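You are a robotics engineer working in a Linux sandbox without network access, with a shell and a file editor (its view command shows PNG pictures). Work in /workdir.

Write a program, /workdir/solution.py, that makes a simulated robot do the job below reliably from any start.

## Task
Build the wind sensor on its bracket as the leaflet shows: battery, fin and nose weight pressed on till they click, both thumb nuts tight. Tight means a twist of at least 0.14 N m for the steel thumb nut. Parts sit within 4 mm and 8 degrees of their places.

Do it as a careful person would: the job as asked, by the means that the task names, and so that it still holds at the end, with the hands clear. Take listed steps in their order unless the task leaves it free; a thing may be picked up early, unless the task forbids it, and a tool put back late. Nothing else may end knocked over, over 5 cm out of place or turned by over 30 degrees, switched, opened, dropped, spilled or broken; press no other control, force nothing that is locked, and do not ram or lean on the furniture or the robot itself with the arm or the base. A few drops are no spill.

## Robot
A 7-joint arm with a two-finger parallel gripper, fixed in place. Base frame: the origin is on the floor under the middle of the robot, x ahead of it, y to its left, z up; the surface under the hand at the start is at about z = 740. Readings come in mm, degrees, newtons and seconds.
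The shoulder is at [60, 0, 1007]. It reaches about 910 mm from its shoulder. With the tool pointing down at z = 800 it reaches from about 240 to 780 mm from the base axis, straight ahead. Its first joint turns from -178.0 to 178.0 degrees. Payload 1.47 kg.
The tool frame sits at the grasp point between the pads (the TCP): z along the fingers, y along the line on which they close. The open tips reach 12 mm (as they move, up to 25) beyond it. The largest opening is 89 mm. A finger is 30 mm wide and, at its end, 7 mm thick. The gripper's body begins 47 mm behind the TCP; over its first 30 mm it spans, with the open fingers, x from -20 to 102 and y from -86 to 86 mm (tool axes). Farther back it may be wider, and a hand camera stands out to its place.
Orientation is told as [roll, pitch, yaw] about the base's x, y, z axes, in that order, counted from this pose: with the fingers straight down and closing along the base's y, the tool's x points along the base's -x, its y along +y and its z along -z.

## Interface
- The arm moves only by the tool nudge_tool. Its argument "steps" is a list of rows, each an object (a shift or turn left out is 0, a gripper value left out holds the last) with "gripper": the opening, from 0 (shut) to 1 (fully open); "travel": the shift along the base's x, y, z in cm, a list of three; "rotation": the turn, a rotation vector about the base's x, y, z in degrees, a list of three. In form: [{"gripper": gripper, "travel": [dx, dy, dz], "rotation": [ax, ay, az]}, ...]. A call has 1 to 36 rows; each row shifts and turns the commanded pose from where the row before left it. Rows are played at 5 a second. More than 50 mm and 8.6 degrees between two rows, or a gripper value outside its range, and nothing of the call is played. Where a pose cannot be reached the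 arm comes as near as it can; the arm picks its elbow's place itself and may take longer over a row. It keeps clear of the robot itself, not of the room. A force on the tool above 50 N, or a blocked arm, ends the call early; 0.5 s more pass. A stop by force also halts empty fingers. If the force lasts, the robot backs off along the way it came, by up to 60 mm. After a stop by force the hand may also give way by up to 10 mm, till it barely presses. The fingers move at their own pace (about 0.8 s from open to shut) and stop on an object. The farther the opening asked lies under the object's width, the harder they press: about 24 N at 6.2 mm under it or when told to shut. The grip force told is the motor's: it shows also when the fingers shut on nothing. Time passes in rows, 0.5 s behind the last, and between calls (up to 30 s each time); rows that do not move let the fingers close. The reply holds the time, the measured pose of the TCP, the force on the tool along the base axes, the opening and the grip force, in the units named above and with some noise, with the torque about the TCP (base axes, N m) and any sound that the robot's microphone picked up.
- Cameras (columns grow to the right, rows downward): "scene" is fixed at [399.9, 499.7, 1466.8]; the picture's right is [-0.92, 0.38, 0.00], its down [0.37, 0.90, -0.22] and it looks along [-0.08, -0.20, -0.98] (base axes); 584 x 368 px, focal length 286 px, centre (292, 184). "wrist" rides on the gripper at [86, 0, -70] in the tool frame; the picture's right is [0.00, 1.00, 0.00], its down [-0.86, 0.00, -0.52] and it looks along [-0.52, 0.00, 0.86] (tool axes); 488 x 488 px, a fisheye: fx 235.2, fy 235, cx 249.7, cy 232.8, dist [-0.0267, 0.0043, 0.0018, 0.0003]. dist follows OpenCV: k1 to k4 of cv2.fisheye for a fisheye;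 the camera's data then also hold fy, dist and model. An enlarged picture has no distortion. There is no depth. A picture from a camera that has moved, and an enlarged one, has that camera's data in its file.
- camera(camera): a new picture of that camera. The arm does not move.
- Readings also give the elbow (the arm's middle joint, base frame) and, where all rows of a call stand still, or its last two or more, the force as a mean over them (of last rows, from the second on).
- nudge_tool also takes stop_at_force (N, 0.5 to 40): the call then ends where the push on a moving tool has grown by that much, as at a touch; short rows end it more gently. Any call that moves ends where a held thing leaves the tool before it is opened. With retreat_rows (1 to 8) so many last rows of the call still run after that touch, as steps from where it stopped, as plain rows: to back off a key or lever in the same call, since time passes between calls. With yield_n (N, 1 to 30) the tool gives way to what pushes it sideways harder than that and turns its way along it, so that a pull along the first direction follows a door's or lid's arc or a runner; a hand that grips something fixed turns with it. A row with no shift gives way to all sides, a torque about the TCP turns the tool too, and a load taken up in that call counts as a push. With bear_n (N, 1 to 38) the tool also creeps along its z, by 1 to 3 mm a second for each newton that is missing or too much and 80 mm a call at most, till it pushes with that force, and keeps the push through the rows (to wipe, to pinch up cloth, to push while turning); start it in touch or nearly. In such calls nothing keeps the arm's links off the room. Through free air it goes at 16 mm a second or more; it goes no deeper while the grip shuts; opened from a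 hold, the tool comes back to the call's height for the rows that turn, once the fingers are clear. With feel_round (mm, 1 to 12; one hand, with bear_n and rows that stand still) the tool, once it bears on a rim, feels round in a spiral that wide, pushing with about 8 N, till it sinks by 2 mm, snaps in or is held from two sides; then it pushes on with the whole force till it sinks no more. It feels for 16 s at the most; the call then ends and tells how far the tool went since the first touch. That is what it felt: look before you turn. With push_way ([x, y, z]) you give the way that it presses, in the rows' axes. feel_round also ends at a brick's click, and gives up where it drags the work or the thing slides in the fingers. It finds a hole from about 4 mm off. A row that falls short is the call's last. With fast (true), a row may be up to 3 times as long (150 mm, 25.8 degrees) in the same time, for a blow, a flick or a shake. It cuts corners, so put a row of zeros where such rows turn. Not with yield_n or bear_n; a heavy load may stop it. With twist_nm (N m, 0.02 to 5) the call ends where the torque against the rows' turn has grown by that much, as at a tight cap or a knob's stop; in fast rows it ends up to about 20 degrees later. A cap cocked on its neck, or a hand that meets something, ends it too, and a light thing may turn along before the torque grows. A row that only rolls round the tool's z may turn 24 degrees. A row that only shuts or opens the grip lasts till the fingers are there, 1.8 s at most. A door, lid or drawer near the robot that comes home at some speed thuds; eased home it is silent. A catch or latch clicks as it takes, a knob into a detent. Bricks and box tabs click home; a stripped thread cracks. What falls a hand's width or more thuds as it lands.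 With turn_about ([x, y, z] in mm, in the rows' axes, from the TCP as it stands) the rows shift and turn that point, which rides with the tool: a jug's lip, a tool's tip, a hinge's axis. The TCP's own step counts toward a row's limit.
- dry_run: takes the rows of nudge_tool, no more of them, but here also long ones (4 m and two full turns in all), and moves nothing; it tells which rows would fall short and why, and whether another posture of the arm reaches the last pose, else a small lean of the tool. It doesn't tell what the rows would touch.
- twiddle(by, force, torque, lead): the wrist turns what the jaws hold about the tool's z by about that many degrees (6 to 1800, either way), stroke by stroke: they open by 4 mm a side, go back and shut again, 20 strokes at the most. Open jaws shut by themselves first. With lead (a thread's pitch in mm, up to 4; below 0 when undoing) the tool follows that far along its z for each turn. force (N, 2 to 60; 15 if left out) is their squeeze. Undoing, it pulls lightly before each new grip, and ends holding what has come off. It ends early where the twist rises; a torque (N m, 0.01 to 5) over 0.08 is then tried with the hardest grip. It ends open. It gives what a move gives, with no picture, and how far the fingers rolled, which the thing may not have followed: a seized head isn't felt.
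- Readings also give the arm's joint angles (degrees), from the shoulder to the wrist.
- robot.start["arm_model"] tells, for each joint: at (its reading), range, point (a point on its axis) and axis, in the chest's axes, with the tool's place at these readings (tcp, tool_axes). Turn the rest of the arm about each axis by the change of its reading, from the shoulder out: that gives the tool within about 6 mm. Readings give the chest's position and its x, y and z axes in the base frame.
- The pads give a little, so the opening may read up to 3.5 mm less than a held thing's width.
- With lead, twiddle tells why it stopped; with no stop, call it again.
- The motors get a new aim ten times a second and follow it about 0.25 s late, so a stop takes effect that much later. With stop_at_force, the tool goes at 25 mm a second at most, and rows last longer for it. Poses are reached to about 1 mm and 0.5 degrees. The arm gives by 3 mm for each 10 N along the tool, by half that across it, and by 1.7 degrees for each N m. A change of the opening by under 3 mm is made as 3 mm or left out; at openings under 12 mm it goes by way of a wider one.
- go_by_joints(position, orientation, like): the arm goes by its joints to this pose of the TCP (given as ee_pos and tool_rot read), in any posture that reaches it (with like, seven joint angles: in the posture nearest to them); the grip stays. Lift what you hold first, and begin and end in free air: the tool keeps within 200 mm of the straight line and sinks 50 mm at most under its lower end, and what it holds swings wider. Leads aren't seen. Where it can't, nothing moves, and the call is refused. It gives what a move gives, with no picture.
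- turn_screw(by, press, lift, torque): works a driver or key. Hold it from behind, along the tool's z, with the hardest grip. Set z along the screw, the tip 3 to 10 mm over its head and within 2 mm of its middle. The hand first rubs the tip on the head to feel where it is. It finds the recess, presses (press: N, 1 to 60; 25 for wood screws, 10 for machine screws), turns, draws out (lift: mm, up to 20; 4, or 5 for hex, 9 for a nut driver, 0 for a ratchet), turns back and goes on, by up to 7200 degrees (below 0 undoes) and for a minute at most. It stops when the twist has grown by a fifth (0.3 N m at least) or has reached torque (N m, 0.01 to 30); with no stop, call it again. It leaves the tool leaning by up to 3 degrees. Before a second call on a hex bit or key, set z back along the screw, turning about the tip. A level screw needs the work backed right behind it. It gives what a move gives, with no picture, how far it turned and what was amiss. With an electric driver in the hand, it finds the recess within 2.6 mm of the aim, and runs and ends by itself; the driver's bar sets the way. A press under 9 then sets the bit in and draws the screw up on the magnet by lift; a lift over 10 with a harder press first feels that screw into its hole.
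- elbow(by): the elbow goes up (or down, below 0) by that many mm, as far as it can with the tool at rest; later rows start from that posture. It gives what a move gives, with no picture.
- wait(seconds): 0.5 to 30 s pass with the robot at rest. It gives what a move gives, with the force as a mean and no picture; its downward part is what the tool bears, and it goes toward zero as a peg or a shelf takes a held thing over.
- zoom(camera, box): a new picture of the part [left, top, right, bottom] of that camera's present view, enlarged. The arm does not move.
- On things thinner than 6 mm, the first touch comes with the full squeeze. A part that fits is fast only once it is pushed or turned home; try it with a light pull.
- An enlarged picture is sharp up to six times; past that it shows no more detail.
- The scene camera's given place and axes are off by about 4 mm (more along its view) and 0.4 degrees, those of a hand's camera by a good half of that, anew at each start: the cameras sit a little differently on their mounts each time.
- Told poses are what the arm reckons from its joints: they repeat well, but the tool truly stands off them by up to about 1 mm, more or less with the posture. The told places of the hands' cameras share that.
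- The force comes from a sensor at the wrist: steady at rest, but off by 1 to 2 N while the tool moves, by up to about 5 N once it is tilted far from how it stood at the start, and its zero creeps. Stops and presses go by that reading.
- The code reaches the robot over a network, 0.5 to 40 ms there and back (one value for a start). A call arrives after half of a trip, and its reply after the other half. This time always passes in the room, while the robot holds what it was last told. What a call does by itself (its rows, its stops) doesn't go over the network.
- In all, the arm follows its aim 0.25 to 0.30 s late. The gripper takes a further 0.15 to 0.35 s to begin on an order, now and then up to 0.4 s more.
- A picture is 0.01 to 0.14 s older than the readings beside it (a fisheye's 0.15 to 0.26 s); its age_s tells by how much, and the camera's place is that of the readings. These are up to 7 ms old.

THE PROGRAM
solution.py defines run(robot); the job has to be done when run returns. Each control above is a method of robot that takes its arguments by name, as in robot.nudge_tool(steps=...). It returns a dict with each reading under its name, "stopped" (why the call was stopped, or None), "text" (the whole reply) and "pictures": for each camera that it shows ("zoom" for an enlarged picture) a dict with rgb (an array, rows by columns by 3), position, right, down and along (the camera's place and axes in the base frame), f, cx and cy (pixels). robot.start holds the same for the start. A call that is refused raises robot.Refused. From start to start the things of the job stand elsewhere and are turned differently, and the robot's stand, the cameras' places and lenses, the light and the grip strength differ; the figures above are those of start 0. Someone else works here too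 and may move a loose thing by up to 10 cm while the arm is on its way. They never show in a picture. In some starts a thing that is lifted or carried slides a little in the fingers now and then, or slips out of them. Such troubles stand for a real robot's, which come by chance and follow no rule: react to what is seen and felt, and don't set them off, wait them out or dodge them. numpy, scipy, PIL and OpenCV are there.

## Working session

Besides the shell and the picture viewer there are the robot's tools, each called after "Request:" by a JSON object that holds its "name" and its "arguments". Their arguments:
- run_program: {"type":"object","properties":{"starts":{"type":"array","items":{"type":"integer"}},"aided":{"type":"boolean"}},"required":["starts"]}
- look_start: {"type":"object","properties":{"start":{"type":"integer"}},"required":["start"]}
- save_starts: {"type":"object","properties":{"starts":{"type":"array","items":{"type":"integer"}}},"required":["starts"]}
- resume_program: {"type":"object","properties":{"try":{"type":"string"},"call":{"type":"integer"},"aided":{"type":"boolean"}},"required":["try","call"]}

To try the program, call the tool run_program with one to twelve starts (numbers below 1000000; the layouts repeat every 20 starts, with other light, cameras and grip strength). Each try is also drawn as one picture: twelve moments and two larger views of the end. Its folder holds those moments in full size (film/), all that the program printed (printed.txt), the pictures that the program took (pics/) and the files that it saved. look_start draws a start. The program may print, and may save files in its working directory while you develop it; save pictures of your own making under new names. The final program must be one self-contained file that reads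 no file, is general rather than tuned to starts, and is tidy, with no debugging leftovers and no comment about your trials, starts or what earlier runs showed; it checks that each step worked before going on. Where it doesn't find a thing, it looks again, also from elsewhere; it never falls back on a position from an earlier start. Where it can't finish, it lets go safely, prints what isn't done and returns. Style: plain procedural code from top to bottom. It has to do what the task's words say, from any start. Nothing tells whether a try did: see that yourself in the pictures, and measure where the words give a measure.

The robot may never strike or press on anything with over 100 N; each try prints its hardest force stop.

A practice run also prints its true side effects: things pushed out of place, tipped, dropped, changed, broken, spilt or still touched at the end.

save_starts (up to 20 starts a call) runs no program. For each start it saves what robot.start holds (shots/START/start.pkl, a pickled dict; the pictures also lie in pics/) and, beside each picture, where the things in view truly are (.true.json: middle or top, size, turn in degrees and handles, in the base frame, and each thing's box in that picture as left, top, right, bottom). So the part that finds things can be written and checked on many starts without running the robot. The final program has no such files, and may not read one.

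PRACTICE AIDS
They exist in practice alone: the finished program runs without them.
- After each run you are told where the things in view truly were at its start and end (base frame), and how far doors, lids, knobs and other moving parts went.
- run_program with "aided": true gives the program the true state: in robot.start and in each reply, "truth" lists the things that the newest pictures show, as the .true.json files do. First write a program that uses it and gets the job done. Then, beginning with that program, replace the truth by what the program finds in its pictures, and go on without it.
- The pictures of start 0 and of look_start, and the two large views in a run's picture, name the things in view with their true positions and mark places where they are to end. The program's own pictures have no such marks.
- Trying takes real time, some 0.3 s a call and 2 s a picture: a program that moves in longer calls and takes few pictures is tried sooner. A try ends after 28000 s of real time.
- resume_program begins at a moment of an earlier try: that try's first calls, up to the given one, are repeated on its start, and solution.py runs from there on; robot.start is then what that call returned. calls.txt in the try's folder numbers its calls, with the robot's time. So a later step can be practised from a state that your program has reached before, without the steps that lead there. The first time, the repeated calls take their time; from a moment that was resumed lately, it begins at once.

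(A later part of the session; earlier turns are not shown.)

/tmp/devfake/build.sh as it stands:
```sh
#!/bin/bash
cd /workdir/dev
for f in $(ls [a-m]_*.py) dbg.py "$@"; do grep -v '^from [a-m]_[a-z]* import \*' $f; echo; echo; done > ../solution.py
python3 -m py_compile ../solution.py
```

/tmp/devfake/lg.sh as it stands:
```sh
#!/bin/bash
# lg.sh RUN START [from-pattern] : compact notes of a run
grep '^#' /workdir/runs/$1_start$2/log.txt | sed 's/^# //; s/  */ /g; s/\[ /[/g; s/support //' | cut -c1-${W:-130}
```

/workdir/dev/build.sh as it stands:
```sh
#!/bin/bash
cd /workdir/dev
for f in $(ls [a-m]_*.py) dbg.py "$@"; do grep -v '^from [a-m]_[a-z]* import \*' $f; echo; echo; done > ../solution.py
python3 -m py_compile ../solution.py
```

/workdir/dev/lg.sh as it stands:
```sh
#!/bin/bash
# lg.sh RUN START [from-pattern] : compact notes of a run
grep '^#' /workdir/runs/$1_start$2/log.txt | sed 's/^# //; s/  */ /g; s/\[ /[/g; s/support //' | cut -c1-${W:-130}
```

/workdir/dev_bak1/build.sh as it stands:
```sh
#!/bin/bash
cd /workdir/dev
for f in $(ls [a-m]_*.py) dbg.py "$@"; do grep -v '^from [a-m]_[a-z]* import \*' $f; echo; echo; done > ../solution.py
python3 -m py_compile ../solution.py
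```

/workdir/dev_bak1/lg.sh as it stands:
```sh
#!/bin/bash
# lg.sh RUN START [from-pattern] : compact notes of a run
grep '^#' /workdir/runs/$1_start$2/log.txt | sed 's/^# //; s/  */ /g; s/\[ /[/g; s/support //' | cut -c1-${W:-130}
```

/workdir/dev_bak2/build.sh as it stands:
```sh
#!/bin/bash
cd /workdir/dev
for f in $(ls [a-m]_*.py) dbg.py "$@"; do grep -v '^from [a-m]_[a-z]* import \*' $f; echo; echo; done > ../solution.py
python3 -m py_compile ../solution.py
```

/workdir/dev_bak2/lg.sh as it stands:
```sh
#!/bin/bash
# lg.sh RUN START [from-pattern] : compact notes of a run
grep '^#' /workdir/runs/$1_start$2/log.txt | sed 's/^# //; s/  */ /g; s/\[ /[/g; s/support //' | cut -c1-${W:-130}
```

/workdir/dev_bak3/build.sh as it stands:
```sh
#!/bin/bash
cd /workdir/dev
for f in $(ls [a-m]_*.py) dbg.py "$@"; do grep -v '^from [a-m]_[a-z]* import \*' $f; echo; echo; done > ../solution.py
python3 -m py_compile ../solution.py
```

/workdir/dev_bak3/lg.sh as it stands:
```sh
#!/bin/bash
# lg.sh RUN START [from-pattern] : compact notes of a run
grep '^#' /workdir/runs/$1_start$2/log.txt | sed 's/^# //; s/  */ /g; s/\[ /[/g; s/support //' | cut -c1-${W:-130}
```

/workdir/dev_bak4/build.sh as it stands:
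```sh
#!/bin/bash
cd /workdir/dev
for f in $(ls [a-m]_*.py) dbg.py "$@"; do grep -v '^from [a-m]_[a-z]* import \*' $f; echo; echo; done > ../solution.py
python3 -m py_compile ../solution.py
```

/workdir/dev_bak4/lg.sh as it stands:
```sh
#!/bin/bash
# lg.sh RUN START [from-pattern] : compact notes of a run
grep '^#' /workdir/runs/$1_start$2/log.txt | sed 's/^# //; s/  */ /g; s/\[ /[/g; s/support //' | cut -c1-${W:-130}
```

```bash
sleep 570; cut -c1-600 /tmp/fake_all.txt | tail -n +5 | sed 's/swing hub [^|]*|//g'
```

```text
4 47s aside cup 2 5 4 [599  79 749] 90|battery 5 1 0|bearing 1 2 0 0|bearing 2 2 0 0|hub 0 0 0|cup 3 1 0 0|cup 2 1 0 -90|cup 1 2 0 -120|vane 0 0 0|nut 2 1 0 0|nut 1 3 0 0|nose 2 2 0|fin 2 0 0
5 49s aside cup 3 0 0 [343 448 749] 90|battery 5 1 0|bearing 1 2 0 0|bearing 2 6 3 0|hub 0 0 0|cup 3 1 0 0|cup 1 2 0 -105|cup 2 4 1 -30|vane 2 0 0 [ 30 -52   0]|nut 1 1 0 0|nut 2 0 0 0|nose 1 0 0|fin 26 20 30|swing vane 30 vane 2|swing vane -30 vane 2
6 73s battery 6 0 0|bearing 1 2 0 0|bearing 2 8 5 0|hub 1 0 0 [15  0  0]|cup 2 1 0 -75|cup 3 2 0 -75|cup 1 2 0 180|vane 0 0 0|nut 1 3 2 0|nut 2 3 2 0|nose 1 0 0|fin 1 0 0
7 82s aside cup 1 3 3 [200 453 749] 90|battery 5 1 0|bearing 1 2 0 0|bearing 2 2 0 0|hub 0 0 0|cup 2 1 0 120|cup 3 2 0 -30|cup 1 2 0 150|vane 0 0 0|nut 1 1 0 0|aside nut 2 8 3 [556  62 741] 0|nut 2 0 0 0|nose 1 0 0|fin 13 10 0|!jump|!jump|!jump
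8 62s aside cup 2 10 6 [517 256 749] 90|aside cup 3 0 0 [560  57 749] 90|battery 5 1 0|bearing 1 2 0 0|bearing 2 2 0 0|hub 0 0 0|cup 2 1 0 0|cup 3 2 0 -60|cup 1 2 0 180|vane 0 0 0|nut 1 1 0 0|nut 2 0 0 0|nose 5 5 0|fin 12 10 0
9 116s aside cup 1 10 8 [213 471 749] 90|aside nose 14 6 [ -8 -13   0] [502  -8 741] 0|battery 5 1 0|bearing 1 2 0 0|bearing 2 2 0 0|hub 0 0 0|cup 3 1 0 0|cup 2 2 0 -90|cup 1 2 0 -120|vane 1 0 0 [-15 -26   0]|nut 2 1 0 0|nut 1 10 6 0|nose 1 0 0|fin 27 21 0
10 60s aside cup 2 2 1 [590  71 749] 90|aside nut 2 12 7 [434 205 741] 0|battery 5 1 0|bearing 1 2 0 0|bearing 2 4 2 0|hub 0 0 0|cup 2 1 0 0|cup 1 2 0 -30|cup 3 2 0 -120|vane 4 3 0|nut 1 1 0 0|nut 2 5 5 0|nose 4 3 0|fin 17 12 0
11 85s aside cup 2 1 1 [433 371 749] 90|aside cup 3 7 4 [532   7 749] 90|battery 5 1 0|bearing 1 2 0 0|bearing 2 2 0 0|aside hub 18 12 [515 305 741] 0|hub 0 0 0|cup 1 2 0 75|cup 3 2 0 -120|cup 2 3 0 -120|vane 0 0 0|nut 2 1 0 0|nut 1 1 0 0|nose 4 3 0|fin 6 4 0
12 54s aside cup 3 1 1 [438 276 749] 90|aside nut 2 2 0 [ 460 -210  741] 0|battery 5 1 0|bearing 1 2 0 0|bearing 2 4 2 0|hub 0 0 0|cup 1 1 0 0|cup 3 2 0 -30|cup 2 2 0 135|vane 4 3 0|nut 1 1 0 0|nut 2 0 0 0|nose 1 0 0|fin 5 4 0
13 87s aside nut 2 1 0 [516  62 741] 0|battery 6 1 0|bearing 1 2 0 0|bearing 2 2 0 0|hub 0 0 0|cup 2 1 0 120|cup 1 2 0 -30|cup 3 2 0 -120|vane 0 0 0|nut 1 1 0 0|nut 2 0 0 0|nose 8 6 0|fin 29 24 0
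14 63s aside cup 3 5 4 [214 490 749] 90|battery 5 1 0|bearing 1 2 0 0|bearing 2 2 0 0|hub 3 3 0|cup 3 1 0 120|cup 1 2 1 -105|cup 2 11 5 0|vane 0 0 0|nut 1 1 0 0|nut 2 0 0 0|nose 2 2 0|fin 20 12 -120|swing vane -120 vane 1|swing vane 120 vane 1
```

```bash
sleep 280; cut -c1-600 /tmp/fake_all.txt | tail -n +16 | sed 's/swing hub [^|]*|//g'; cd /workdir/dev; ./build.sh; cp -r /workdir/dev /workdir/dev_bak5
```

```text
15 73s aside nose 5 4 [ 459 -294  741] 0|battery 5 1 0|bearing 1 2 0 0|bearing 2 2 0 0|hub 0 0 0|cup 1 1 0 105|cup 2 5 0 -15|cup 3 2 0 135|vane 0 0 0|nut 1 1 0 0|nut 2 0 0 0|nose 1 0 0|fin 13 9 0|!jump
16 57s aside cup 1 3 2 [ 16 534 749] 90|battery 5 1 0|bearing 1 2 0 0|bearing 2 2 0 0|hub 0 0 0|cup 2 1 0 0|cup 1 2 0 -60|cup 3 2 0 -120|vane 0 0 0|nut 2 1 0 0|nut 1 2 0 0|nose 1 0 0|fin 1 0 30|swing vane 30 vane 0|swing vane -30 vane 2
17 73s aside cup 3 2 1 [530 -25 749] 90|aside nose 4 2 [ 640 -154  741] 0|battery 6 0 0|bearing 1 2 0 0|bearing 2 2 0 0|hub 0 0 0|cup 2 1 0 0|cup 3 2 0 -30|cup 1 2 0 150|vane 0 0 0|nut 2 1 0 0|nut 1 10 6 0|nose 1 0 0|fin 22 17 -30|swing vane -30 vane 0|swing vane 30 vane 1
18 91s aside bearing 2 5 4 [ 357 -394  741] 0|battery 5 1 0|bearing 1 2 0 0|bearing 2 2 0 0|hub 0 0 0|cup 1 1 0 0|cup 2 2 0 -30|cup 3 2 1 105|vane 5 4 0 [-13  -8   0]|nut 1 1 0 0|nut 2 0 0 0|nose 6 3 0|fin 16 12 0
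```

Request:
{"name": "run_program", "arguments": {"starts": [107,109,115,136,117,140,106,118,128,121,103,110], "aided": true}}

```text
start 107: the program ran to its end; ended at 1084 s after 577 calls; force stops 0; side effects: none; picture: runs/044_start107/film.png
truly, at the start (base frame, mm): bearing middle [638.0, -22.0, 751.0], turned -38.0 degrees; bearing middle [615.0, -85.0, 751.0], turned -113.0 degrees; rotor hub middle [223.0, 352.0, 754.0], turned 74.0 degrees; wind cup middle [443.0, 342.0, 748.0], turned 45.0 degrees; wind cup middle [652.0, 296.0, 748.0], turned -45.0 degrees; wind cup middle [473.0, 469.0, 748.0], turned 34.0 degrees; vane arm middle [515.0, 118.0, 754.0], turned 1.0 degrees; tail fin middle [868.0, 59.0, 787.0], turned -75.0 degrees; nose weight middle [694.0, -28.0, 751.0], turned -142.0 degrees; sensor battery middle [575.0, 346.0, 756.0], turned -76.0 degrees; steel thumb nut middle [632.0, 365.0, 748.0], turned 68.0 degrees; steel thumb nut middle [673.0, 195.0, 748.0], turned 148.0 degrees; cup stand middle [359.0, 430.0, 752.0], turned -45.0 degrees
truly, at the end (base frame, mm): bearing middle [686.0, 121.0, 831.0], turned -69.0 degrees; rotor hub middle [516.0, 290.0, 822.0], turned -45.0 degrees; wind cup middle [483.0, 249.0, 827.0], turned -135.0 degrees; wind cup middle [568.0, 281.0, 826.0], turned -15.0 degrees; wind cup middle [498.0, 338.0, 827.0], turned 105.0 degrees; vane arm middle [709.0, 97.0, 856.0], turned -46.0 degrees; tail fin middle [766.0, 38.0, 888.0], turned -47.0 degrees; nose weight middle [649.0, 158.0, 865.0], turned -122.0 degrees; sensor battery middle [601.0, 205.0, 798.0], turned -44.0 degrees; steel thumb nut middle [516.0, 290.0, 845.0], turned 113.0 degrees; steel thumb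 nut middle [686.0, 120.0, 879.0], turned 104.0 degrees
fit_part: the bearing 1 is no longer where it was
The wind sensor is built.

start 109: the program ran to its end; ended at 1072 s after 564 calls; force stops 0; side effects: none; picture: runs/044_start109/film.png
truly, at the start (base frame, mm): bearing middle [609.0, -12.0, 751.0], turned 75.0 degrees; bearing middle [602.0, 56.0, 751.0], turned -148.0 degrees; rotor hub middle [479.0, 233.0, 754.0], turned -127.0 degrees; wind cup middle [432.0, 393.0, 752.0], turned 123.0 degrees; wind cup middle [544.0, 387.0, 748.0], turned 92.0 degrees; wind cup middle [345.0, 312.0, 748.0], turned -112.0 degrees; vane arm middle [529.0, 163.0, 754.0], turned 44.0 degrees; tail fin middle [931.0, 132.0, 787.0], turned -10.0 degrees; nose weight middle [664.0, 113.0, 751.0], turned 172.0 degrees; sensor battery middle [636.0, 263.0, 756.0], turned -149.0 degrees; steel thumb nut middle [802.0, 113.0, 748.0], turned 162.0 degrees; steel thumb nut middle [717.0, 274.0, 748.0], turned -114.0 degrees
truly, at the end (base frame, mm): bearing middle [721.0, 85.0, 831.0], turned 90.0 degrees; rotor hub middle [551.0, 255.0, 822.0], turned 77.0 degrees; wind cup middle [520.0, 213.0, 827.0], turned -133.0 degrees; wind cup middle [531.0, 303.0, 827.0], turned 107.0 degrees; wind cup middle [603.0, 248.0, 827.0], turned -14.0 degrees; vane arm middle [744.0, 61.0, 856.0], turned -46.0 degrees; tail fin middle [802.0, 1.0, 888.0], turned -47.0 degrees; nose weight middle [685.0, 122.0, 865.0], turned -115.0 degrees; sensor battery middle [636.0, 170.0, 798.0], turned -45.0 degrees; steel thumb nut middle [721.0, 85.0, 879.0], turned 177.0 degrees; steel thumb nut middle [552.0, 255.0, 845.0], turned -92.0 degrees
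The wind sensor is built.

start 115: the program ran to its end; ended at 1123 s after 591 calls; force stops 0; side effects: none; picture: runs/044_start115/film.png
truly, at the start (base frame, mm): bearing middle [405.0, 319.0, 751.0], turned 65.0 degrees; bearing middle [662.0, 331.0, 751.0], turned 165.0 degrees; rotor hub middle [455.0, 189.0, 754.0], turned 53.0 degrees; wind cup middle [299.0, 473.0, 748.0], turned -24.0 degrees; wind cup middle [489.0, 519.0, 748.0], turned 39.0 degrees; wind cup middle [459.0, 568.0, 750.0], turned 39.0 degrees; vane arm middle [655.0, 100.0, 754.0], turned -149.0 degrees; tail fin middle [873.0, 87.0, 787.0], turned -31.0 degrees; nose weight middle [707.0, 228.0, 751.0], turned 63.0 degrees; sensor battery middle [649.0, -56.0, 756.0], turned -75.0 degrees; steel thumb nut middle [538.0, 166.0, 748.0], turned -51.0 degrees; steel thumb nut middle [699.0, 11.0, 748.0], turned -8.0 degrees
truly, at the end (base frame, mm): bearing middle [686.0, 191.0, 831.0], turned 150.0 degrees; rotor hub middle [516.0, 361.0, 822.0], turned -46.0 degrees; wind cup middle [568.0, 351.0, 826.0], turned -16.0 degrees; wind cup middle [499.0, 410.0, 826.0], turned 104.0 degrees; wind cup middle [483.0, 321.0, 827.0], turned -135.0 degrees; vane arm middle [709.0, 168.0, 856.0], turned -45.0 degrees; tail fin middle [768.0, 109.0, 888.0], turned -46.0 degrees; nose weight middle [649.0, 228.0, 865.0], turned -8.0 degrees; sensor battery middle [601.0, 276.0, 798.0], turned -45.0 degrees; steel thumb nut middle [516.0, 361.0, 845.0], turned -5.0 degrees; steel thumb nut middle [686.0, 191.0, 879.0], turned 38.0 degrees
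The wind sensor is built.

start 136: the program ran to its end; ended at 395 s after 325 calls; force stops 0; side effects: none; picture: runs/044_start136/film.png
truly, at the start (base frame, mm): bearing middle [157.0, 352.0, 751.0], turned 57.0 degrees; bearing middle [41.0, 474.0, 751.0], turned -90.0 degrees; rotor hub middle [462.0, 182.0, 754.0], turned -161.0 degrees; wind cup middle [330.0, 492.0, 748.0], turned 85.0 degrees; wind cup middle [207.0, 455.0, 748.0], turned -103.0 degrees; wind cup middle [415.0, 595.0, 748.0], turned 16.0 degrees; vane arm middle [595.0, 25.0, 754.0], turned -43.0 degrees; tail fin middle [616.0, 179.0, 787.0], turned -71.0 degrees; nose weight middle [574.0, 370.0, 751.0], turned -104.0 degrees; sensor battery middle [449.0, 447.0, 756.0], turned 51.0 degrees; steel thumb nut middle [404.0, 321.0, 748.0], turned -85.0 degrees; steel thumb nut middle [266.0, 401.0, 748.0], turned -142.0 degrees; fin stand middle [615.0, 184.0, 748.0], turned -71.0 degrees
truly, at the end (base frame, mm): bearing middle [157.0, 352.0, 751.0], turned 57.0 degrees; bearing middle [41.0, 474.0, 751.0], turned -90.0 degrees; rotor hub middle [462.0, 182.0, 754.0], turned -161.0 degrees; wind cup middle [330.0, 492.0, 748.0], turned 85.0 degrees; wind cup middle [207.0, 455.0, 748.0], turned -103.0 degrees; wind cup middle [415.0, 595.0, 748.0], turned 16.0 degrees; vane arm middle [595.0, 25.0, 754.0], turned -43.0 degrees; tail fin middle [616.0, 179.0, 787.0], turned -71.0 degrees; nose weight middle [574.0, 370.0, 751.0], turned -104.0 degrees; sensor battery middle [449.0, 447.0, 756.0], turned 51.0 degrees; steel thumb nut middle [404.0, 321.0, 748.0], turned -85.0 degrees; steel thumb nut middle [266.0, 401.0, 748.0], turned -142.0 degrees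; fin stand middle [615.0, 184.0, 748.0], turned -71.0 degrees; leaflet middle [723.0, 523.0, 873.0], turned -41.0 degrees
locate_bracket: what was taken for the bracket doesn't look like it from near by
locate_bracket: what was taken for the bracket doesn't look like it from near by
locate_bracket: what was taken for the bracket doesn't look like it from near by
locate_bracket: what was taken for the bracket doesn't look like it from near by
locate_bracket: what was taken for the bracket doesn't look like it from near by
locate_bracket: what was taken for the bracket doesn't look like it from near by
locate_bracket: what was taken for the bracket doesn't look like it from near by
locate_bracket: what was taken for the bracket doesn't look like it from near by
locate_bracket: what was taken for the bracket doesn't look like it from near by
locate_bracket: what was taken for the bracket doesn't look like it from near by
locate_bracket: what was taken for the bracket doesn't look like it from near by
locate_bracket: what was taken for the bracket doesn't look like it from near by
Given up: what was taken for the bracket doesn't look like it from near by. Not done: battery, bearing, bearing, hub, cup, cup, cup, vane, nut, nut, nose, fin.

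start 117: the program ran to its end; ended at 1172 s after 621 calls; force stops 0; side effects: none; picture: runs/044_start117/film.png
truly, at the start (base frame, mm): bearing middle [488.0, 41.0, 751.0], turned -106.0 degrees; bearing middle [612.0, 94.0, 751.0], turned 23.0 degrees; rotor hub middle [573.0, 454.0, 754.0], turned 166.0 degrees; wind cup middle [370.0, 282.0, 748.0], turned -38.0 degrees; wind cup middle [306.0, 544.0, 748.0], turned -145.0 degrees; wind cup middle [486.0, 232.0, 748.0], turned -79.0 degrees; vane arm middle [721.0, -29.0, 754.0], turned -19.0 degrees; tail fin middle [928.0, -55.0, 787.0], turned -44.0 degrees; nose weight middle [809.0, 87.0, 751.0], turned -125.0 degrees; sensor battery middle [710.0, 264.0, 756.0], turned -73.0 degrees; steel thumb nut middle [715.0, 161.0, 748.0], turned -69.0 degrees; steel thumb nut middle [606.0, 352.0, 748.0], turned -65.0 degrees
truly, at the end (base frame, mm): bearing middle [722.0, 85.0, 831.0], turned -91.0 degrees; rotor hub middle [552.0, 255.0, 822.0], turned -166.0 degrees; wind cup middle [603.0, 246.0, 827.0], turned -15.0 degrees; wind cup middle [534.0, 304.0, 826.0], turned 104.0 degrees; wind cup middle [519.0, 215.0, 827.0], turned -135.0 degrees; vane arm middle [744.0, 62.0, 856.0], turned -45.0 degrees; tail fin middle [803.0, 4.0, 888.0], turned -46.0 degrees; nose weight middle [684.0, 122.0, 865.0], turned -110.0 degrees; sensor battery middle [636.0, 170.0, 798.0], turned 135.0 degrees; steel thumb nut middle [721.0, 85.0, 879.0], turned -13.0 degrees; steel thumb nut middle [552.0, 255.0, 845.0], turned 46.0 degrees
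fit_part: the cup 3 doesn't lie as it seemed to
The wind sensor is built.

start 140: the program ran to its end; ended at 1490 s after 727 calls; force stops 0; side effects: none; picture: runs/044_start140/film.png
truly, at the start (base frame, mm): bearing middle [510.0, 454.0, 751.0], turned 117.0 degrees; bearing middle [226.0, 513.0, 751.0], turned 125.0 degrees; rotor hub middle [455.0, 277.0, 754.0], turned -60.0 degrees; wind cup middle [151.0, 577.0, 748.0], turned 162.0 degrees; wind cup middle [407.0, 495.0, 748.0], turned 66.0 degrees; wind cup middle [621.0, 453.0, 748.0], turned -95.0 degrees; vane arm middle [658.0, 277.0, 754.0], turned -69.0 degrees; tail fin middle [776.0, 158.0, 787.0], turned -53.0 degrees; nose weight middle [857.0, 192.0, 751.0], turned 146.0 degrees; sensor battery middle [540.0, 229.0, 756.0], turned 139.0 degrees; steel thumb nut middle [287.0, 284.0, 748.0], turned -112.0 degrees; steel thumb nut middle [340.0, 366.0, 748.0], turned 37.0 degrees
truly, at the end (base frame, mm): bearing middle [615.0, 262.0, 831.0], turned 79.0 degrees; rotor hub middle [446.0, 432.0, 822.0], turned -165.0 degrees; wind cup middle [497.0, 423.0, 826.0], turned -15.0 degrees; wind cup middle [427.0, 481.0, 826.0], turned 105.0 degrees; wind cup middle [413.0, 391.0, 827.0], turned -134.0 degrees; vane arm middle [638.0, 239.0, 856.0], turned -45.0 degrees; tail fin middle [697.0, 180.0, 888.0], turned -46.0 degrees; nose weight middle [578.0, 299.0, 865.0], turned -134.0 degrees; sensor battery middle [530.0, 347.0, 798.0], turned 135.0 degrees; steel thumb nut middle [445.0, 431.0, 845.0], turned -97.0 degrees; steel thumb nut middle [615.0, 262.0, 879.0], turned -127.0 degrees; fin stand middle [772.0, 163.0, 748.0], turned -53.0 degrees
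The wind sensor is built.

start 106: the program ran to its end; ended at 1378 s after 686 calls; force stops 3, the hardest at 75 N; side effects: none; picture: runs/044_start106/film.png
truly, at the start (base frame, mm): bearing middle [420.0, 144.0, 751.0], turned 45.0 degrees; bearing middle [816.0, 255.0, 751.0], turned 48.0 degrees; rotor hub middle [657.0, 303.0, 754.0], turned -90.0 degrees; wind cup middle [394.0, 256.0, 748.0], turned 107.0 degrees; wind cup middle [453.0, 337.0, 748.0], turned 131.0 degrees; wind cup middle [508.0, 384.0, 748.0], turned 92.0 degrees; vane arm middle [624.0, -270.0, 754.0], turned -1.0 degrees; tail fin middle [632.0, -113.0, 787.0], turned -80.0 degrees; nose weight middle [497.0, 44.0, 751.0], turned 172.0 degrees; sensor battery middle [570.0, 278.0, 756.0], turned 177.0 degrees; steel thumb nut middle [757.0, 198.0, 748.0], turned 6.0 degrees; steel thumb nut middle [786.0, 26.0, 748.0], turned -133.0 degrees; fin stand middle [631.0, -107.0, 748.0], turned -80.0 degrees
truly, at the end (base frame, mm): bearing middle [620.0, 50.0, 831.0], turned 13.0 degrees; rotor hub middle [620.0, 290.0, 822.0], turned 148.0 degrees; wind cup middle [569.0, 286.0, 827.0], turned 179.0 degrees; wind cup middle [650.0, 247.0, 826.0], turned -62.0 degrees; wind cup middle [643.0, 337.0, 826.0], turned 58.0 degrees; vane arm middle [591.0, 35.0, 857.0], turned -152.0 degrees; tail fin middle [584.0, -121.0, 742.0], turned 144.0 degrees; nose weight middle [667.0, 74.0, 864.0], turned 144.0 degrees; sensor battery middle [620.0, 170.0, 798.0], turned -90.0 degrees; steel thumb nut middle [620.0, 290.0, 845.0], turned -24.0 degrees; steel thumb nut middle [620.0, 50.0, 879.0], turned -162.0 degrees; fin stand middle [648.0, -107.0, 748.0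], turned -82.0 degrees
fit_part: the bearing 1 is no longer where it was
fit_part: the fin isn't seen in its place
fit_part: stopped on the way (the force on the tool passed its limit at 75 N (the readings are from after the stop); the commanded pose is now the measured one)
fit_part: stopped on the way (the force on the tool passed its limit at 53 N (the readings are from after the stop); the commanded pose is now the measured one)
fit_part: stopped on the way (stopped in row 3: the held thing left the tool; the commanded pose is now the measured one)
fit_part: stopped on the way (the force on the tool passed its limit at 50 N (the readings are from after the stop); the commanded pose is now the measured one)
fit_part: stopped on the way (the held thing left the tool; the commanded pose is now the measured one)
fit_part: the fingers missed the vane
fit_part: the arm falls short
fit_part: the fingers missed the vane
fit_part: the fingers missed the vane
fit_part: the fingers missed the vane
fit_part: the fingers missed the vane
Given up: the fingers missed the vane. Not done: fin.

start 118: the program ran to its end; ended at 1207 s after 645 calls; force stops 0; side effects: none; picture: runs/044_start118/film.png
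truly, at the start (base frame, mm): bearing middle [501.0, -208.0, 751.0], turned -155.0 degrees; rotor hub middle [686.0, -8.0, 754.0], turned 165.0 degrees; wind cup middle [408.0, -171.0, 748.0], turned 44.0 degrees; wind cup middle [430.0, 233.0, 750.0], turned 76.0 degrees; wind cup middle [492.0, -107.0, 748.0], turned 127.0 degrees; vane arm middle [598.0, -394.0, 754.0], turned -7.0 degrees; tail fin middle [678.0, -558.0, 787.0], turned -96.0 degrees; nose weight middle [526.0, -338.0, 751.0], turned 18.0 degrees; sensor battery middle [527.0, -522.0, 756.0], turned 136.0 degrees; steel thumb nut middle [462.0, -385.0, 748.0], turned 107.0 degrees; steel thumb nut middle [385.0, -90.0, 748.0], turned -115.0 degrees
truly, at the end (base frame, mm): bearing middle [570.0, -350.0, 831.0], turned 118.0 degrees; rotor hub middle [571.0, -110.0, 822.0], turned 149.0 degrees; wind cup middle [600.0, -153.0, 827.0], turned -61.0 degrees; wind cup middle [519.0, -114.0, 827.0], turned 179.0 degrees; wind cup middle [593.0, -62.0, 826.0], turned 59.0 degrees; vane arm middle [570.0, -383.0, 856.0], turned -90.0 degrees; tail fin middle [570.0, -466.0, 888.0], turned -92.0 degrees; nose weight middle [570.0, -298.0, 865.0], turned 109.0 degrees; sensor battery middle [570.0, -230.0, 798.0], turned 90.0 degrees; steel thumb nut middle [570.0, -110.0, 845.0], turned -103.0 degrees; steel thumb nut middle [570.0, -350.0, 879.0], turned -164.0 degrees
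fit_part: the nut 2 is no longer where it was
The wind sensor is built.

start 128: the program ran to its end; ended at 1123 s after 597 calls; force stops 0; side effects: none; picture: runs/044_start128/film.png
truly, at the start (base frame, mm): bearing middle [348.0, 383.0, 751.0], turned 74.0 degrees; bearing middle [564.0, 140.0, 751.0], turned -10.0 degrees; rotor hub middle [197.0, 554.0, 754.0], turned -64.0 degrees; wind cup middle [291.0, 541.0, 748.0], turned 155.0 degrees; wind cup middle [453.0, 575.0, 752.0], turned 169.0 degrees; wind cup middle [533.0, 529.0, 748.0], turned 54.0 degrees; vane arm middle [703.0, 178.0, 754.0], turned -49.0 degrees; tail fin middle [810.0, 256.0, 787.0], turned -52.0 degrees; nose weight middle [855.0, 93.0, 751.0], turned -98.0 degrees; sensor battery middle [479.0, 386.0, 756.0], turned -82.0 degrees; steel thumb nut middle [339.0, 452.0, 748.0], turned 63.0 degrees; steel thumb nut middle [226.0, 410.0, 748.0], turned 25.0 degrees
truly, at the end (base frame, mm): bearing middle [651.0, 297.0, 831.0], turned 34.0 degrees; rotor hub middle [481.0, 467.0, 822.0], turned -47.0 degrees; wind cup middle [532.0, 457.0, 827.0], turned -17.0 degrees; wind cup middle [465.0, 517.0, 826.0], turned 103.0 degrees; wind cup middle [447.0, 428.0, 827.0], turned -137.0 degrees; vane arm middle [674.0, 273.0, 856.0], turned -45.0 degrees; tail fin middle [732.0, 214.0, 888.0], turned -47.0 degrees; nose weight middle [614.0, 334.0, 865.0], turned -115.0 degrees; sensor battery middle [566.0, 382.0, 798.0], turned -45.0 degrees; steel thumb nut middle [651.0, 297.0, 879.0], turned 17.0 degrees; steel thumb nut middle [481.0, 467.0, 845.0], turned 99.0 degrees
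fit_part: the fingers missed the cup 3
The wind sensor is built.

start 121: the program ran to its end; ended at 1333 s after 704 calls; force stops 0; side effects: none; picture: runs/044_start121/film.png
truly, at the start (base frame, mm): bearing middle [291.0, 398.0, 751.0], turned 106.0 degrees; bearing middle [290.0, 253.0, 751.0], turned -74.0 degrees; rotor hub middle [330.0, 70.0, 754.0], turned -73.0 degrees; wind cup middle [593.0, 557.0, 748.0], turned -51.0 degrees; wind cup middle [537.0, 310.0, 748.0], turned -47.0 degrees; wind cup middle [467.0, 486.0, 752.0], turned 170.0 degrees; vane arm middle [661.0, -220.0, 754.0], turned -88.0 degrees; tail fin middle [412.0, -236.0, 787.0], turned -124.0 degrees; nose weight middle [443.0, 39.0, 751.0], turned -14.0 degrees; sensor battery middle [525.0, -26.0, 756.0], turned -177.0 degrees; steel thumb nut middle [293.0, 299.0, 748.0], turned 88.0 degrees; steel thumb nut middle [469.0, -42.0, 748.0], turned 120.0 degrees; fin stand middle [415.0, -231.0, 748.0], turned -124.0 degrees; leaflet middle [731.0, 198.0, 873.0], turned -77.0 degrees
truly, at the end (base frame, mm): bearing middle [470.0, 0.0, 831.0], turned -164.0 degrees; rotor hub middle [470.0, 241.0, 822.0], turned -89.0 degrees; wind cup middle [501.0, 199.0, 827.0], turned -59.0 degrees; wind cup middle [490.0, 289.0, 826.0], turned 61.0 degrees; wind cup middle [418.0, 234.0, 826.0], turned -179.0 degrees; vane arm middle [469.0, -32.0, 856.0], turned -90.0 degrees; tail fin middle [469.0, -115.0, 888.0], turned -90.0 degrees; nose weight middle [470.0, 53.0, 865.0], turned -89.0 degrees; sensor battery middle [470.0, 120.0, 798.0], turned -90.0 degrees; steel thumb nut middle [470.0, 0.0, 879.0], turned 88.0 degrees; steel thumb nut middle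 [470.0, 240.0, 845.0], turned -58.0 degrees; leaflet middle [731.0, 198.0, 873.0], turned -77.0 degrees; fin stand middle [414.0, -231.0, 748.0], turned -123.0 degrees
fit_part: stopped on the way (the held thing left the tool; the commanded pose is now the measured one)
fit_part: stopped on the way (stopped in row 3: the held thing left the tool; the commanded pose is now the measured one)
The wind sensor is built.

start 103: the program ran to its end; ended at 1159 s after 614 calls; force stops 0; side effects: none; picture: runs/044_start103/film.png
truly, at the start (base frame, mm): bearing middle [370.0, 345.0, 751.0], turned 10.0 degrees; bearing middle [580.0, 448.0, 751.0], turned 111.0 degrees; rotor hub middle [517.0, 244.0, 754.0], turned -16.0 degrees; wind cup middle [457.0, 306.0, 748.0], turned -150.0 degrees; wind cup middle [512.0, 521.0, 748.0], turned 127.0 degrees; wind cup middle [279.0, 668.0, 748.0], turned 43.0 degrees; vane arm middle [685.0, 34.0, 754.0], turned 94.0 degrees; tail fin middle [823.0, 76.0, 787.0], turned -50.0 degrees; nose weight middle [527.0, 378.0, 751.0], turned -81.0 degrees; sensor battery middle [305.0, 375.0, 756.0], turned 106.0 degrees; steel thumb nut middle [635.0, 167.0, 748.0], turned -47.0 degrees; steel thumb nut middle [717.0, 279.0, 748.0], turned 99.0 degrees
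truly, at the end (base frame, mm): bearing middle [721.0, 226.0, 831.0], turned 31.0 degrees; rotor hub middle [551.0, 396.0, 822.0], turned -167.0 degrees; wind cup middle [517.0, 357.0, 827.0], turned -136.0 degrees; wind cup middle [534.0, 446.0, 826.0], turned 103.0 degrees; wind cup middle [602.0, 387.0, 827.0], turned -17.0 degrees; vane arm middle [744.0, 203.0, 856.0], turned -46.0 degrees; tail fin middle [801.0, 143.0, 888.0], turned -47.0 degrees; nose weight middle [685.0, 264.0, 865.0], turned 57.0 degrees; sensor battery middle [636.0, 311.0, 798.0], turned 135.0 degrees; steel thumb nut middle [552.0, 396.0, 845.0], turned -61.0 degrees; steel thumb nut middle [721.0, 226.0, 879.0], turned 175.0 degrees
fit_part: stopped on the way (the held thing left the tool; the commanded pose is now the measured one)
fit_part: the cup 1 sits too awkwardly in the hand
The wind sensor is built.

start 110: the program ran to its end; ended at 1414 s after 778 calls; force stops 0; side effects: none; picture: runs/044_start110/film.png
truly, at the start (base frame, mm): bearing middle [566.0, 268.0, 751.0], turned 127.0 degrees; bearing middle [557.0, 408.0, 751.0], turned -116.0 degrees; rotor hub middle [236.0, 516.0, 754.0], turned -62.0 degrees; wind cup middle [309.0, 442.0, 748.0], turned 103.0 degrees; wind cup middle [670.0, 370.0, 748.0], turned -121.0 degrees; wind cup middle [571.0, 501.0, 748.0], turned 105.0 degrees; vane arm middle [742.0, -3.0, 754.0], turned 159.0 degrees; tail fin middle [931.0, 50.0, 787.0], turned -65.0 degrees; nose weight middle [750.0, 128.0, 751.0], turned -70.0 degrees; sensor battery middle [426.0, 319.0, 756.0], turned -160.0 degrees; steel thumb nut middle [531.0, 196.0, 748.0], turned 132.0 degrees; steel thumb nut middle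 [792.0, 165.0, 748.0], turned -101.0 degrees
truly, at the end (base frame, mm): bearing middle [757.0, 191.0, 831.0], turned -102.0 degrees; rotor hub middle [587.0, 361.0, 822.0], turned -164.0 degrees; wind cup middle [554.0, 320.0, 826.0], turned -134.0 degrees; wind cup middle [639.0, 354.0, 826.0], turned -14.0 degrees; wind cup middle [567.0, 409.0, 826.0], turned 106.0 degrees; vane arm middle [779.0, 168.0, 856.0], turned -46.0 degrees; tail fin middle [837.0, 108.0, 888.0], turned -47.0 degrees; nose weight middle [720.0, 229.0, 865.0], turned -58.0 degrees; sensor battery middle [672.0, 276.0, 798.0], turned 135.0 degrees; steel thumb nut middle [587.0, 361.0, 845.0], turned 118.0 degrees; steel thumb nut middle [757.0, 191.0, 879.0], turned 67.0 degrees
fit_part: stopped on the way (the held thing left the tool; the commanded pose is now the measured one)
fit_part: the battery doesn't lie as it seemed to
fit_part: stopped on the way (the held thing left the tool; the commanded pose is now the measured one)
fit_part: stopped on the way (the held thing left the tool; the commanded pose is now the measured one)
fit_part: the nut 2 doesn't seem to sit right
The wind sensor is built.
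```

```bash
cd /workdir/dev; ./lg.sh 044 136 | head -24; echo; grep -h '^# mount' ../runs/044*/log.txt | cut -c1-100 | uniq | head -30
```

```text
pick_out bracket 1 1 0.88 0.66 867 23 [462.66 350.62 742.2 ] [0. 0.01 1. ]
leaflet 0.5692550218850333
mount [0.28 -0.25 0.66 -0.22 0.24 0.13] [460.24 348.65 740. ] -45.151345688989515 12
TROUBLE what was taken for the bracket doesn't look like it from near by
pick_out bracket 16 1 0.84 0.65 866 28 [462.29 351.42 741.26] [-0. 0.01 1. ]
leaflet 0.5599099309554024
mount [0.68 -0.05 0.87 -0.18 0.14 0. ] [460.3 348.77 740. ] -45.031529152381786 12
TROUBLE what was taken for the bracket doesn't look like it from near by
pick_out bracket 31 1 0.80 0.69 762 20 [461.52 351.13 740.92] [-0. 0. 1.]
leaflet 0.5621932639011964
mount [0.32 -1. 0.88 -0.47 0.22 0.11] [460.37 348.71 740. ] -45.0719076122695 12
TROUBLE what was taken for the bracket doesn't look like it from near by
pick_out bracket 46 1 0.80 0.68 710 23 [461.15 351.25 740.88] [-0. 0. 1.]
leaflet 0.559763645342189
mount [0.7 -0.54 0.89 -0.35 0.14 0.1 ] [460.48 348.71 740. ] -45.07938574253566 12
TROUBLE what was taken for the bracket doesn't look like it from near by
pick_out bracket 61 1 0.78 0.67 785 18 [461.59 351.07 741.02] [-0. 0. 1.]
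leaflet 0.5625008271916521
mount [0.91 -0.2 0.55 -0.23 0.14 0.05] [460.27 348.68 740. ] -45.07104158993833 12
TROUBLE what was taken for the bracket doesn't look like it from near by
pick_out bracket 76 1 0.83 0.67 698 20 [461. 351.3 740.69] [-0.01 0. 1. ]
leaflet 0.5665917344030936
mount [0.25 0.18 0.69 -0.15 0.21 0.1 ] [460.24 348.68 740. ] -45.14455882673945 12
TROUBLE what was taken for the bracket doesn't look like it from near by

# mount [-0.42 -0.18  0.18 -0.06 -0.06 -0.01] [635.44 311.58 740.  ] -44.73816292057516 12
# mount [ 1.27 -0.68 -1.39  0.11  0.09 -0.05] [619.87 170.43 740.  ] -89.91750583057556 12
# mount [ 1.63 -1.06 -1.03 -0.1   0.13  0.02] [601.2  205.45 740.  ] -44.93089834515572 12
# mount [-2.89  0.06 -3.48  0.19  0.1   0.12] [636.62 169.95 740.  ] -45.056045106944794 12
# mount [-0.63  0.02 -2.56  0.1  -0.08 -0.05] [671.51 276.15 740.  ] -45.035540270449744 12
# mount [ 1.57 -0.26 -0.37  0.16  0.1  -0.09] [601.17 275.29 740.  ] -44.8056413568307 12
# mount [ 0.46 -1.41 -3.32  0.03 -0.31 -0.19] [636.72 169.78 740.  ] -45.07039068248184 12
# mount [ 0.4   3.   -0.86  0.12  0.09  0.04] [ 569.78 -229.54  740.  ] -89.92052252759682 12
# mount [-1.61  1.08 -0.9   0.21  0.01 -0.02] [470.06 120.03 740.  ] -89.73008780576563 12
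# mount [ 0.43  0.37 -0.9   0.14 -0.02  0.04] [565.81 382.39 740.  ] -45.224391093102426 12
# mount [ 0.28 -0.25  0.66 -0.22  0.24  0.13] [460.24 348.65 740.  ] -45.151345688989515 12
# mount [ 0.68 -0.05  0.87 -0.18  0.14  0.  ] [460.3  348.77 740.  ] -45.031529152381786 12
# mount [ 0.32 -1.    0.88 -0.47  0.22  0.11] [460.37 348.71 740.  ] -45.0719076122695 12
# mount [ 0.7  -0.54  0.89 -0.35  0.14  0.1 ] [460.48 348.71 740.  ] -45.07938574253566 12
# mount [ 0.91 -0.2   0.55 -0.23  0.14  0.05] [460.27 348.68 740.  ] -45.07104158993833 12
# mount [ 0.25  0.18  0.69 -0.15  0.21  0.1 ] [460.24 348.68 740.  ] -45.14455882673945 12
# mount [ 0.59 -0.71  0.87 -0.44  0.16  0.07] [460.48 348.61 740.  ] -45.065057360472686 12
# mount [ 0.3   0.33  0.78 -0.14  0.14  0.09] [460.38 348.94 740.  ] -45.140044610660084 12
# mount [ 0.07 -0.16  0.53 -0.23  0.27  0.17] [460.1  348.61 740.  ] -45.18586612123699 12
# mount [ 1.09 -0.34  0.73 -0.24  0.12  0.04] [459.94 348.65 740.  ] -45.06421486934318 12
# mount [-0.36  0.44  0.81 -0.21  0.28  0.18] [459.94 348.74 740.  ] -45.21479531249586 12
# mount [ 0.52  0.13  1.03 -0.21  0.18  0.1 ] [460.02 348.77 740.  ] -45.13638872355266 12
# mount [-1.95  3.36 -3.3   0.04 -0.    0.2 ] [530.24 346.93 740.  ] -45.27895367535854 12
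```

```bash
cd /workdir/dev; ./lg.sh 044 106 | sed -n '/checkpoint 11/,$p' | cut -c1-150 | head -90
```

```text
checkpoint 11 430
plan fin 2.6507892870164897 1.2 0 [15. 0. 0.]
measure fin 120 [-2.34 -0.23 0.56 0. 0. 0.48] 0.64 236
measure fin 121 [-0.04 -0.22 -0.06 0.06 0.01 0.29] 0.81 94
measure fin 122 [-0.1 0.09 -0.16 0.07 0.03 0.27] 0.82 94
measure vane 124 [0.19 0.63 0.25 1.53 0.15 -0.11] 0.80 393
measure fin 125 [-0.02 0.1 -0.02 0.15 0.01 0. ] 0.83 94
felt [-0.8 0.29 1.53 0.19 0.05 0.24] [-0.3 0.5 0.5]
measure vane 127 [-0.88 -0.6 -0.35 -1.23 3.25 0.44] 0.68 403
measure fin 128 [-0.68 6.37 -0.01 -3.85 0.77 -0.15] 0.52 251
TROUBLE the fin isn't seen in its place
measure vane 130 [-0.28 0.17 -0.09 0.75 -0.98 -0.02] 0.84 371
measure vane 133 [-0.25 -0.7 0.07 -0.45 0.15 0.57] 0.85 218
review fin 131 [-2.98 1.09 1.3 0.35 -9.93 -3.97] 0.3576209
identify fin 136 [625.99 -31.64 752. ] 0.17 0.29 0.07 0.24 0.09 0.04 0.02 0.03 0.08 0.03 0.04 0.03 0.07 0.02 0.12 0.06 0.05 0.10
identify fin 139 [670.95 -101.16 752. ] 0.14 0.16 0.09 0.13 0.10 0.12 0.11 0.11 0.10 0.12 0.12 0.13 0.11 0.12 0.21 0.37 0.39 0.38
TROUBLE stopped on the way (the force on the tool passed its limit at 75 N (the readings are from after the stop); the commanded p
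measure vane 144 [0.12 0.63 -0.12 0.07 0.12 -6.66] 0.69 292
measure vane 147 [-0.02 -0.46 0.33 -0.82 -0.66 0.56] 0.62 254
review fin 145 [-0.61 3.74 8.89 9. -1.32 -0.36] 0.30435127
identify fin 150 [608.28 -42.1 752. ] 0.17 0.09 0.11 0.13 0.10 0.18 0.12 0.09 0.15 0.10 0.20 0.13 0.18 0.19 0.29 0.21 0.06 0.06
TROUBLE stopped on the way (the force on the tool passed its limit at 53 N (the readings are from after the stop); the commanded p
TROUBLE stopped on the way (stopped in row 3: the held thing left the tool; the commanded pose is now the measured one)
measure fin 153 [0. 0. 0. 0. 0. -0.] 0.00 239
measure fin 154 [-0.67 -0.57 0.8 1.57 -2.74 -0.41] 0.10 164
measure vane 156 [0.95 0.17 -0.55 0.03 0.17 31.53] 0.66 342
measure vane 159 [-0.2 0.85 0.04 0.81 0.19 -0.01] 0.90 307
review fin 157 [-0.86 2.09 21.27 7.96 -10.94 -1.34] 0.3335552
pick_out fin stand 162 1 0.86 0.92 99 17 [647.73 -106.82 739.47] [0. 0. 1.]
identify fin 163 [688.94 -55.67 752. ] 0.16 0.14 0.10 0.09 0.06 0.13 0.12 0.11 0.11 0.12 0.13 0.14 0.11 0.12 0.26 0.22 0.53 0.52
identify fin 166 [410.03 37.86 752. ] 0.10 0.08 0.11 0.12 0.09 0.10 0.06 0.00 0.08 0.04 0.00 0.14 0.16 0.00 0.30 0.22 0.33 0.34
identify fin 170 [530.64 -43.53 752. ] 0.00 0.01 0.01 0.01 0.01 0.00 0.00 0.01 0.00 0.01 0.03 0.00 0.01 0.00 0.07 0.04 0.04 0.04
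identify fin 173 [485.69 -265.97 752. ] 0.01 0.01 0.00 0.01 0.01 0.00 0.00 0.00 0.02 0.00 0.03 0.00 0.00 0.00 0.07 0.06 0.03 0.03
TROUBLE stopped on the way (the force on the tool passed its limit at 50 N (the readings are from after the stop); the commanded p
TROUBLE stopped on the way (the held thing left the tool; the commanded pose is now the measured one)
plan fin 0.26638529361342056 0.0 -30 [0. 0. 0.]
swing vane -30 vane 0.8152700068142475
measure vane 178 [0.12 -0.26 0.29 -0.53 -0.16 -16.61] 0.27 159
TROUBLE the fingers missed the vane
measure fin 179 [-4.48 8.76 1.77 1.31 4.95 -8.48] 0.21 277
measure fin 180 [-0. 0. 0. 0. -0. -0.] 0.00 274
pick_out fin stand 182 1 0.79 0.99 126 34 [647.67 -106.2 740.21] [0. 0. 1.]
TROUBLE the arm falls short
identify fin 184 [580.81 -117.8 752. ] 0.82 0.80 0.83 0.79 0.80 0.62 0.81 0.17 0.23 0.79 0.21 0.23 0.18 0.61 0.18 0.16 0.83 0.49
identified 0.83 912 [570.98 -148.85 741.87] [0. 1. 0.]
plan fin 17.734117698833387 15.35 -90 [0. 0. 0.]
swing vane -90 vane 0.6312614265445998
measure vane 187 [0.04 -1.35 0.28 -0.42 -0.39 -5.3 ] 0.19 278
TROUBLE the fingers missed the vane
measure fin 188 [0.25 -0.09 0.07 0. -0.09 -0. ] 0.86 271
plan fin 17.91644396756179 15.35 -90 [0. 0. 0.]
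swing vane -90 vane 0.6312614265445997
measure vane 189 [-0.18 -1.06 0.29 -0.38 -0.24 -18.41] 0.34 140
TROUBLE the fingers missed the vane
measure fin 190 [0.21 0.1 0.19 0. -0.01 -0. ] 0.83 285
plan fin 17.7164194956222 15.35 -90 [0. 0. 0.]
swing vane -90 vane 0.6312614265445997
measure vane 191 [0.24 -1.14 0.28 -0.69 -0.27 -17.85] 0.23 141
TROUBLE the fingers missed the vane
measure fin 192 [-0.23 0.01 -0.44 0. 0.04 0. ] 0.86 273
plan fin 17.68970588899773 15.35 -90 [0. 0. 0.]
swing vane -90 vane 0.6312614265446004
measure vane 193 [-0.16 -1.17 0.27 -0.61 -0.37 -18.37] 0.27 146
TROUBLE the fingers missed the vane
```

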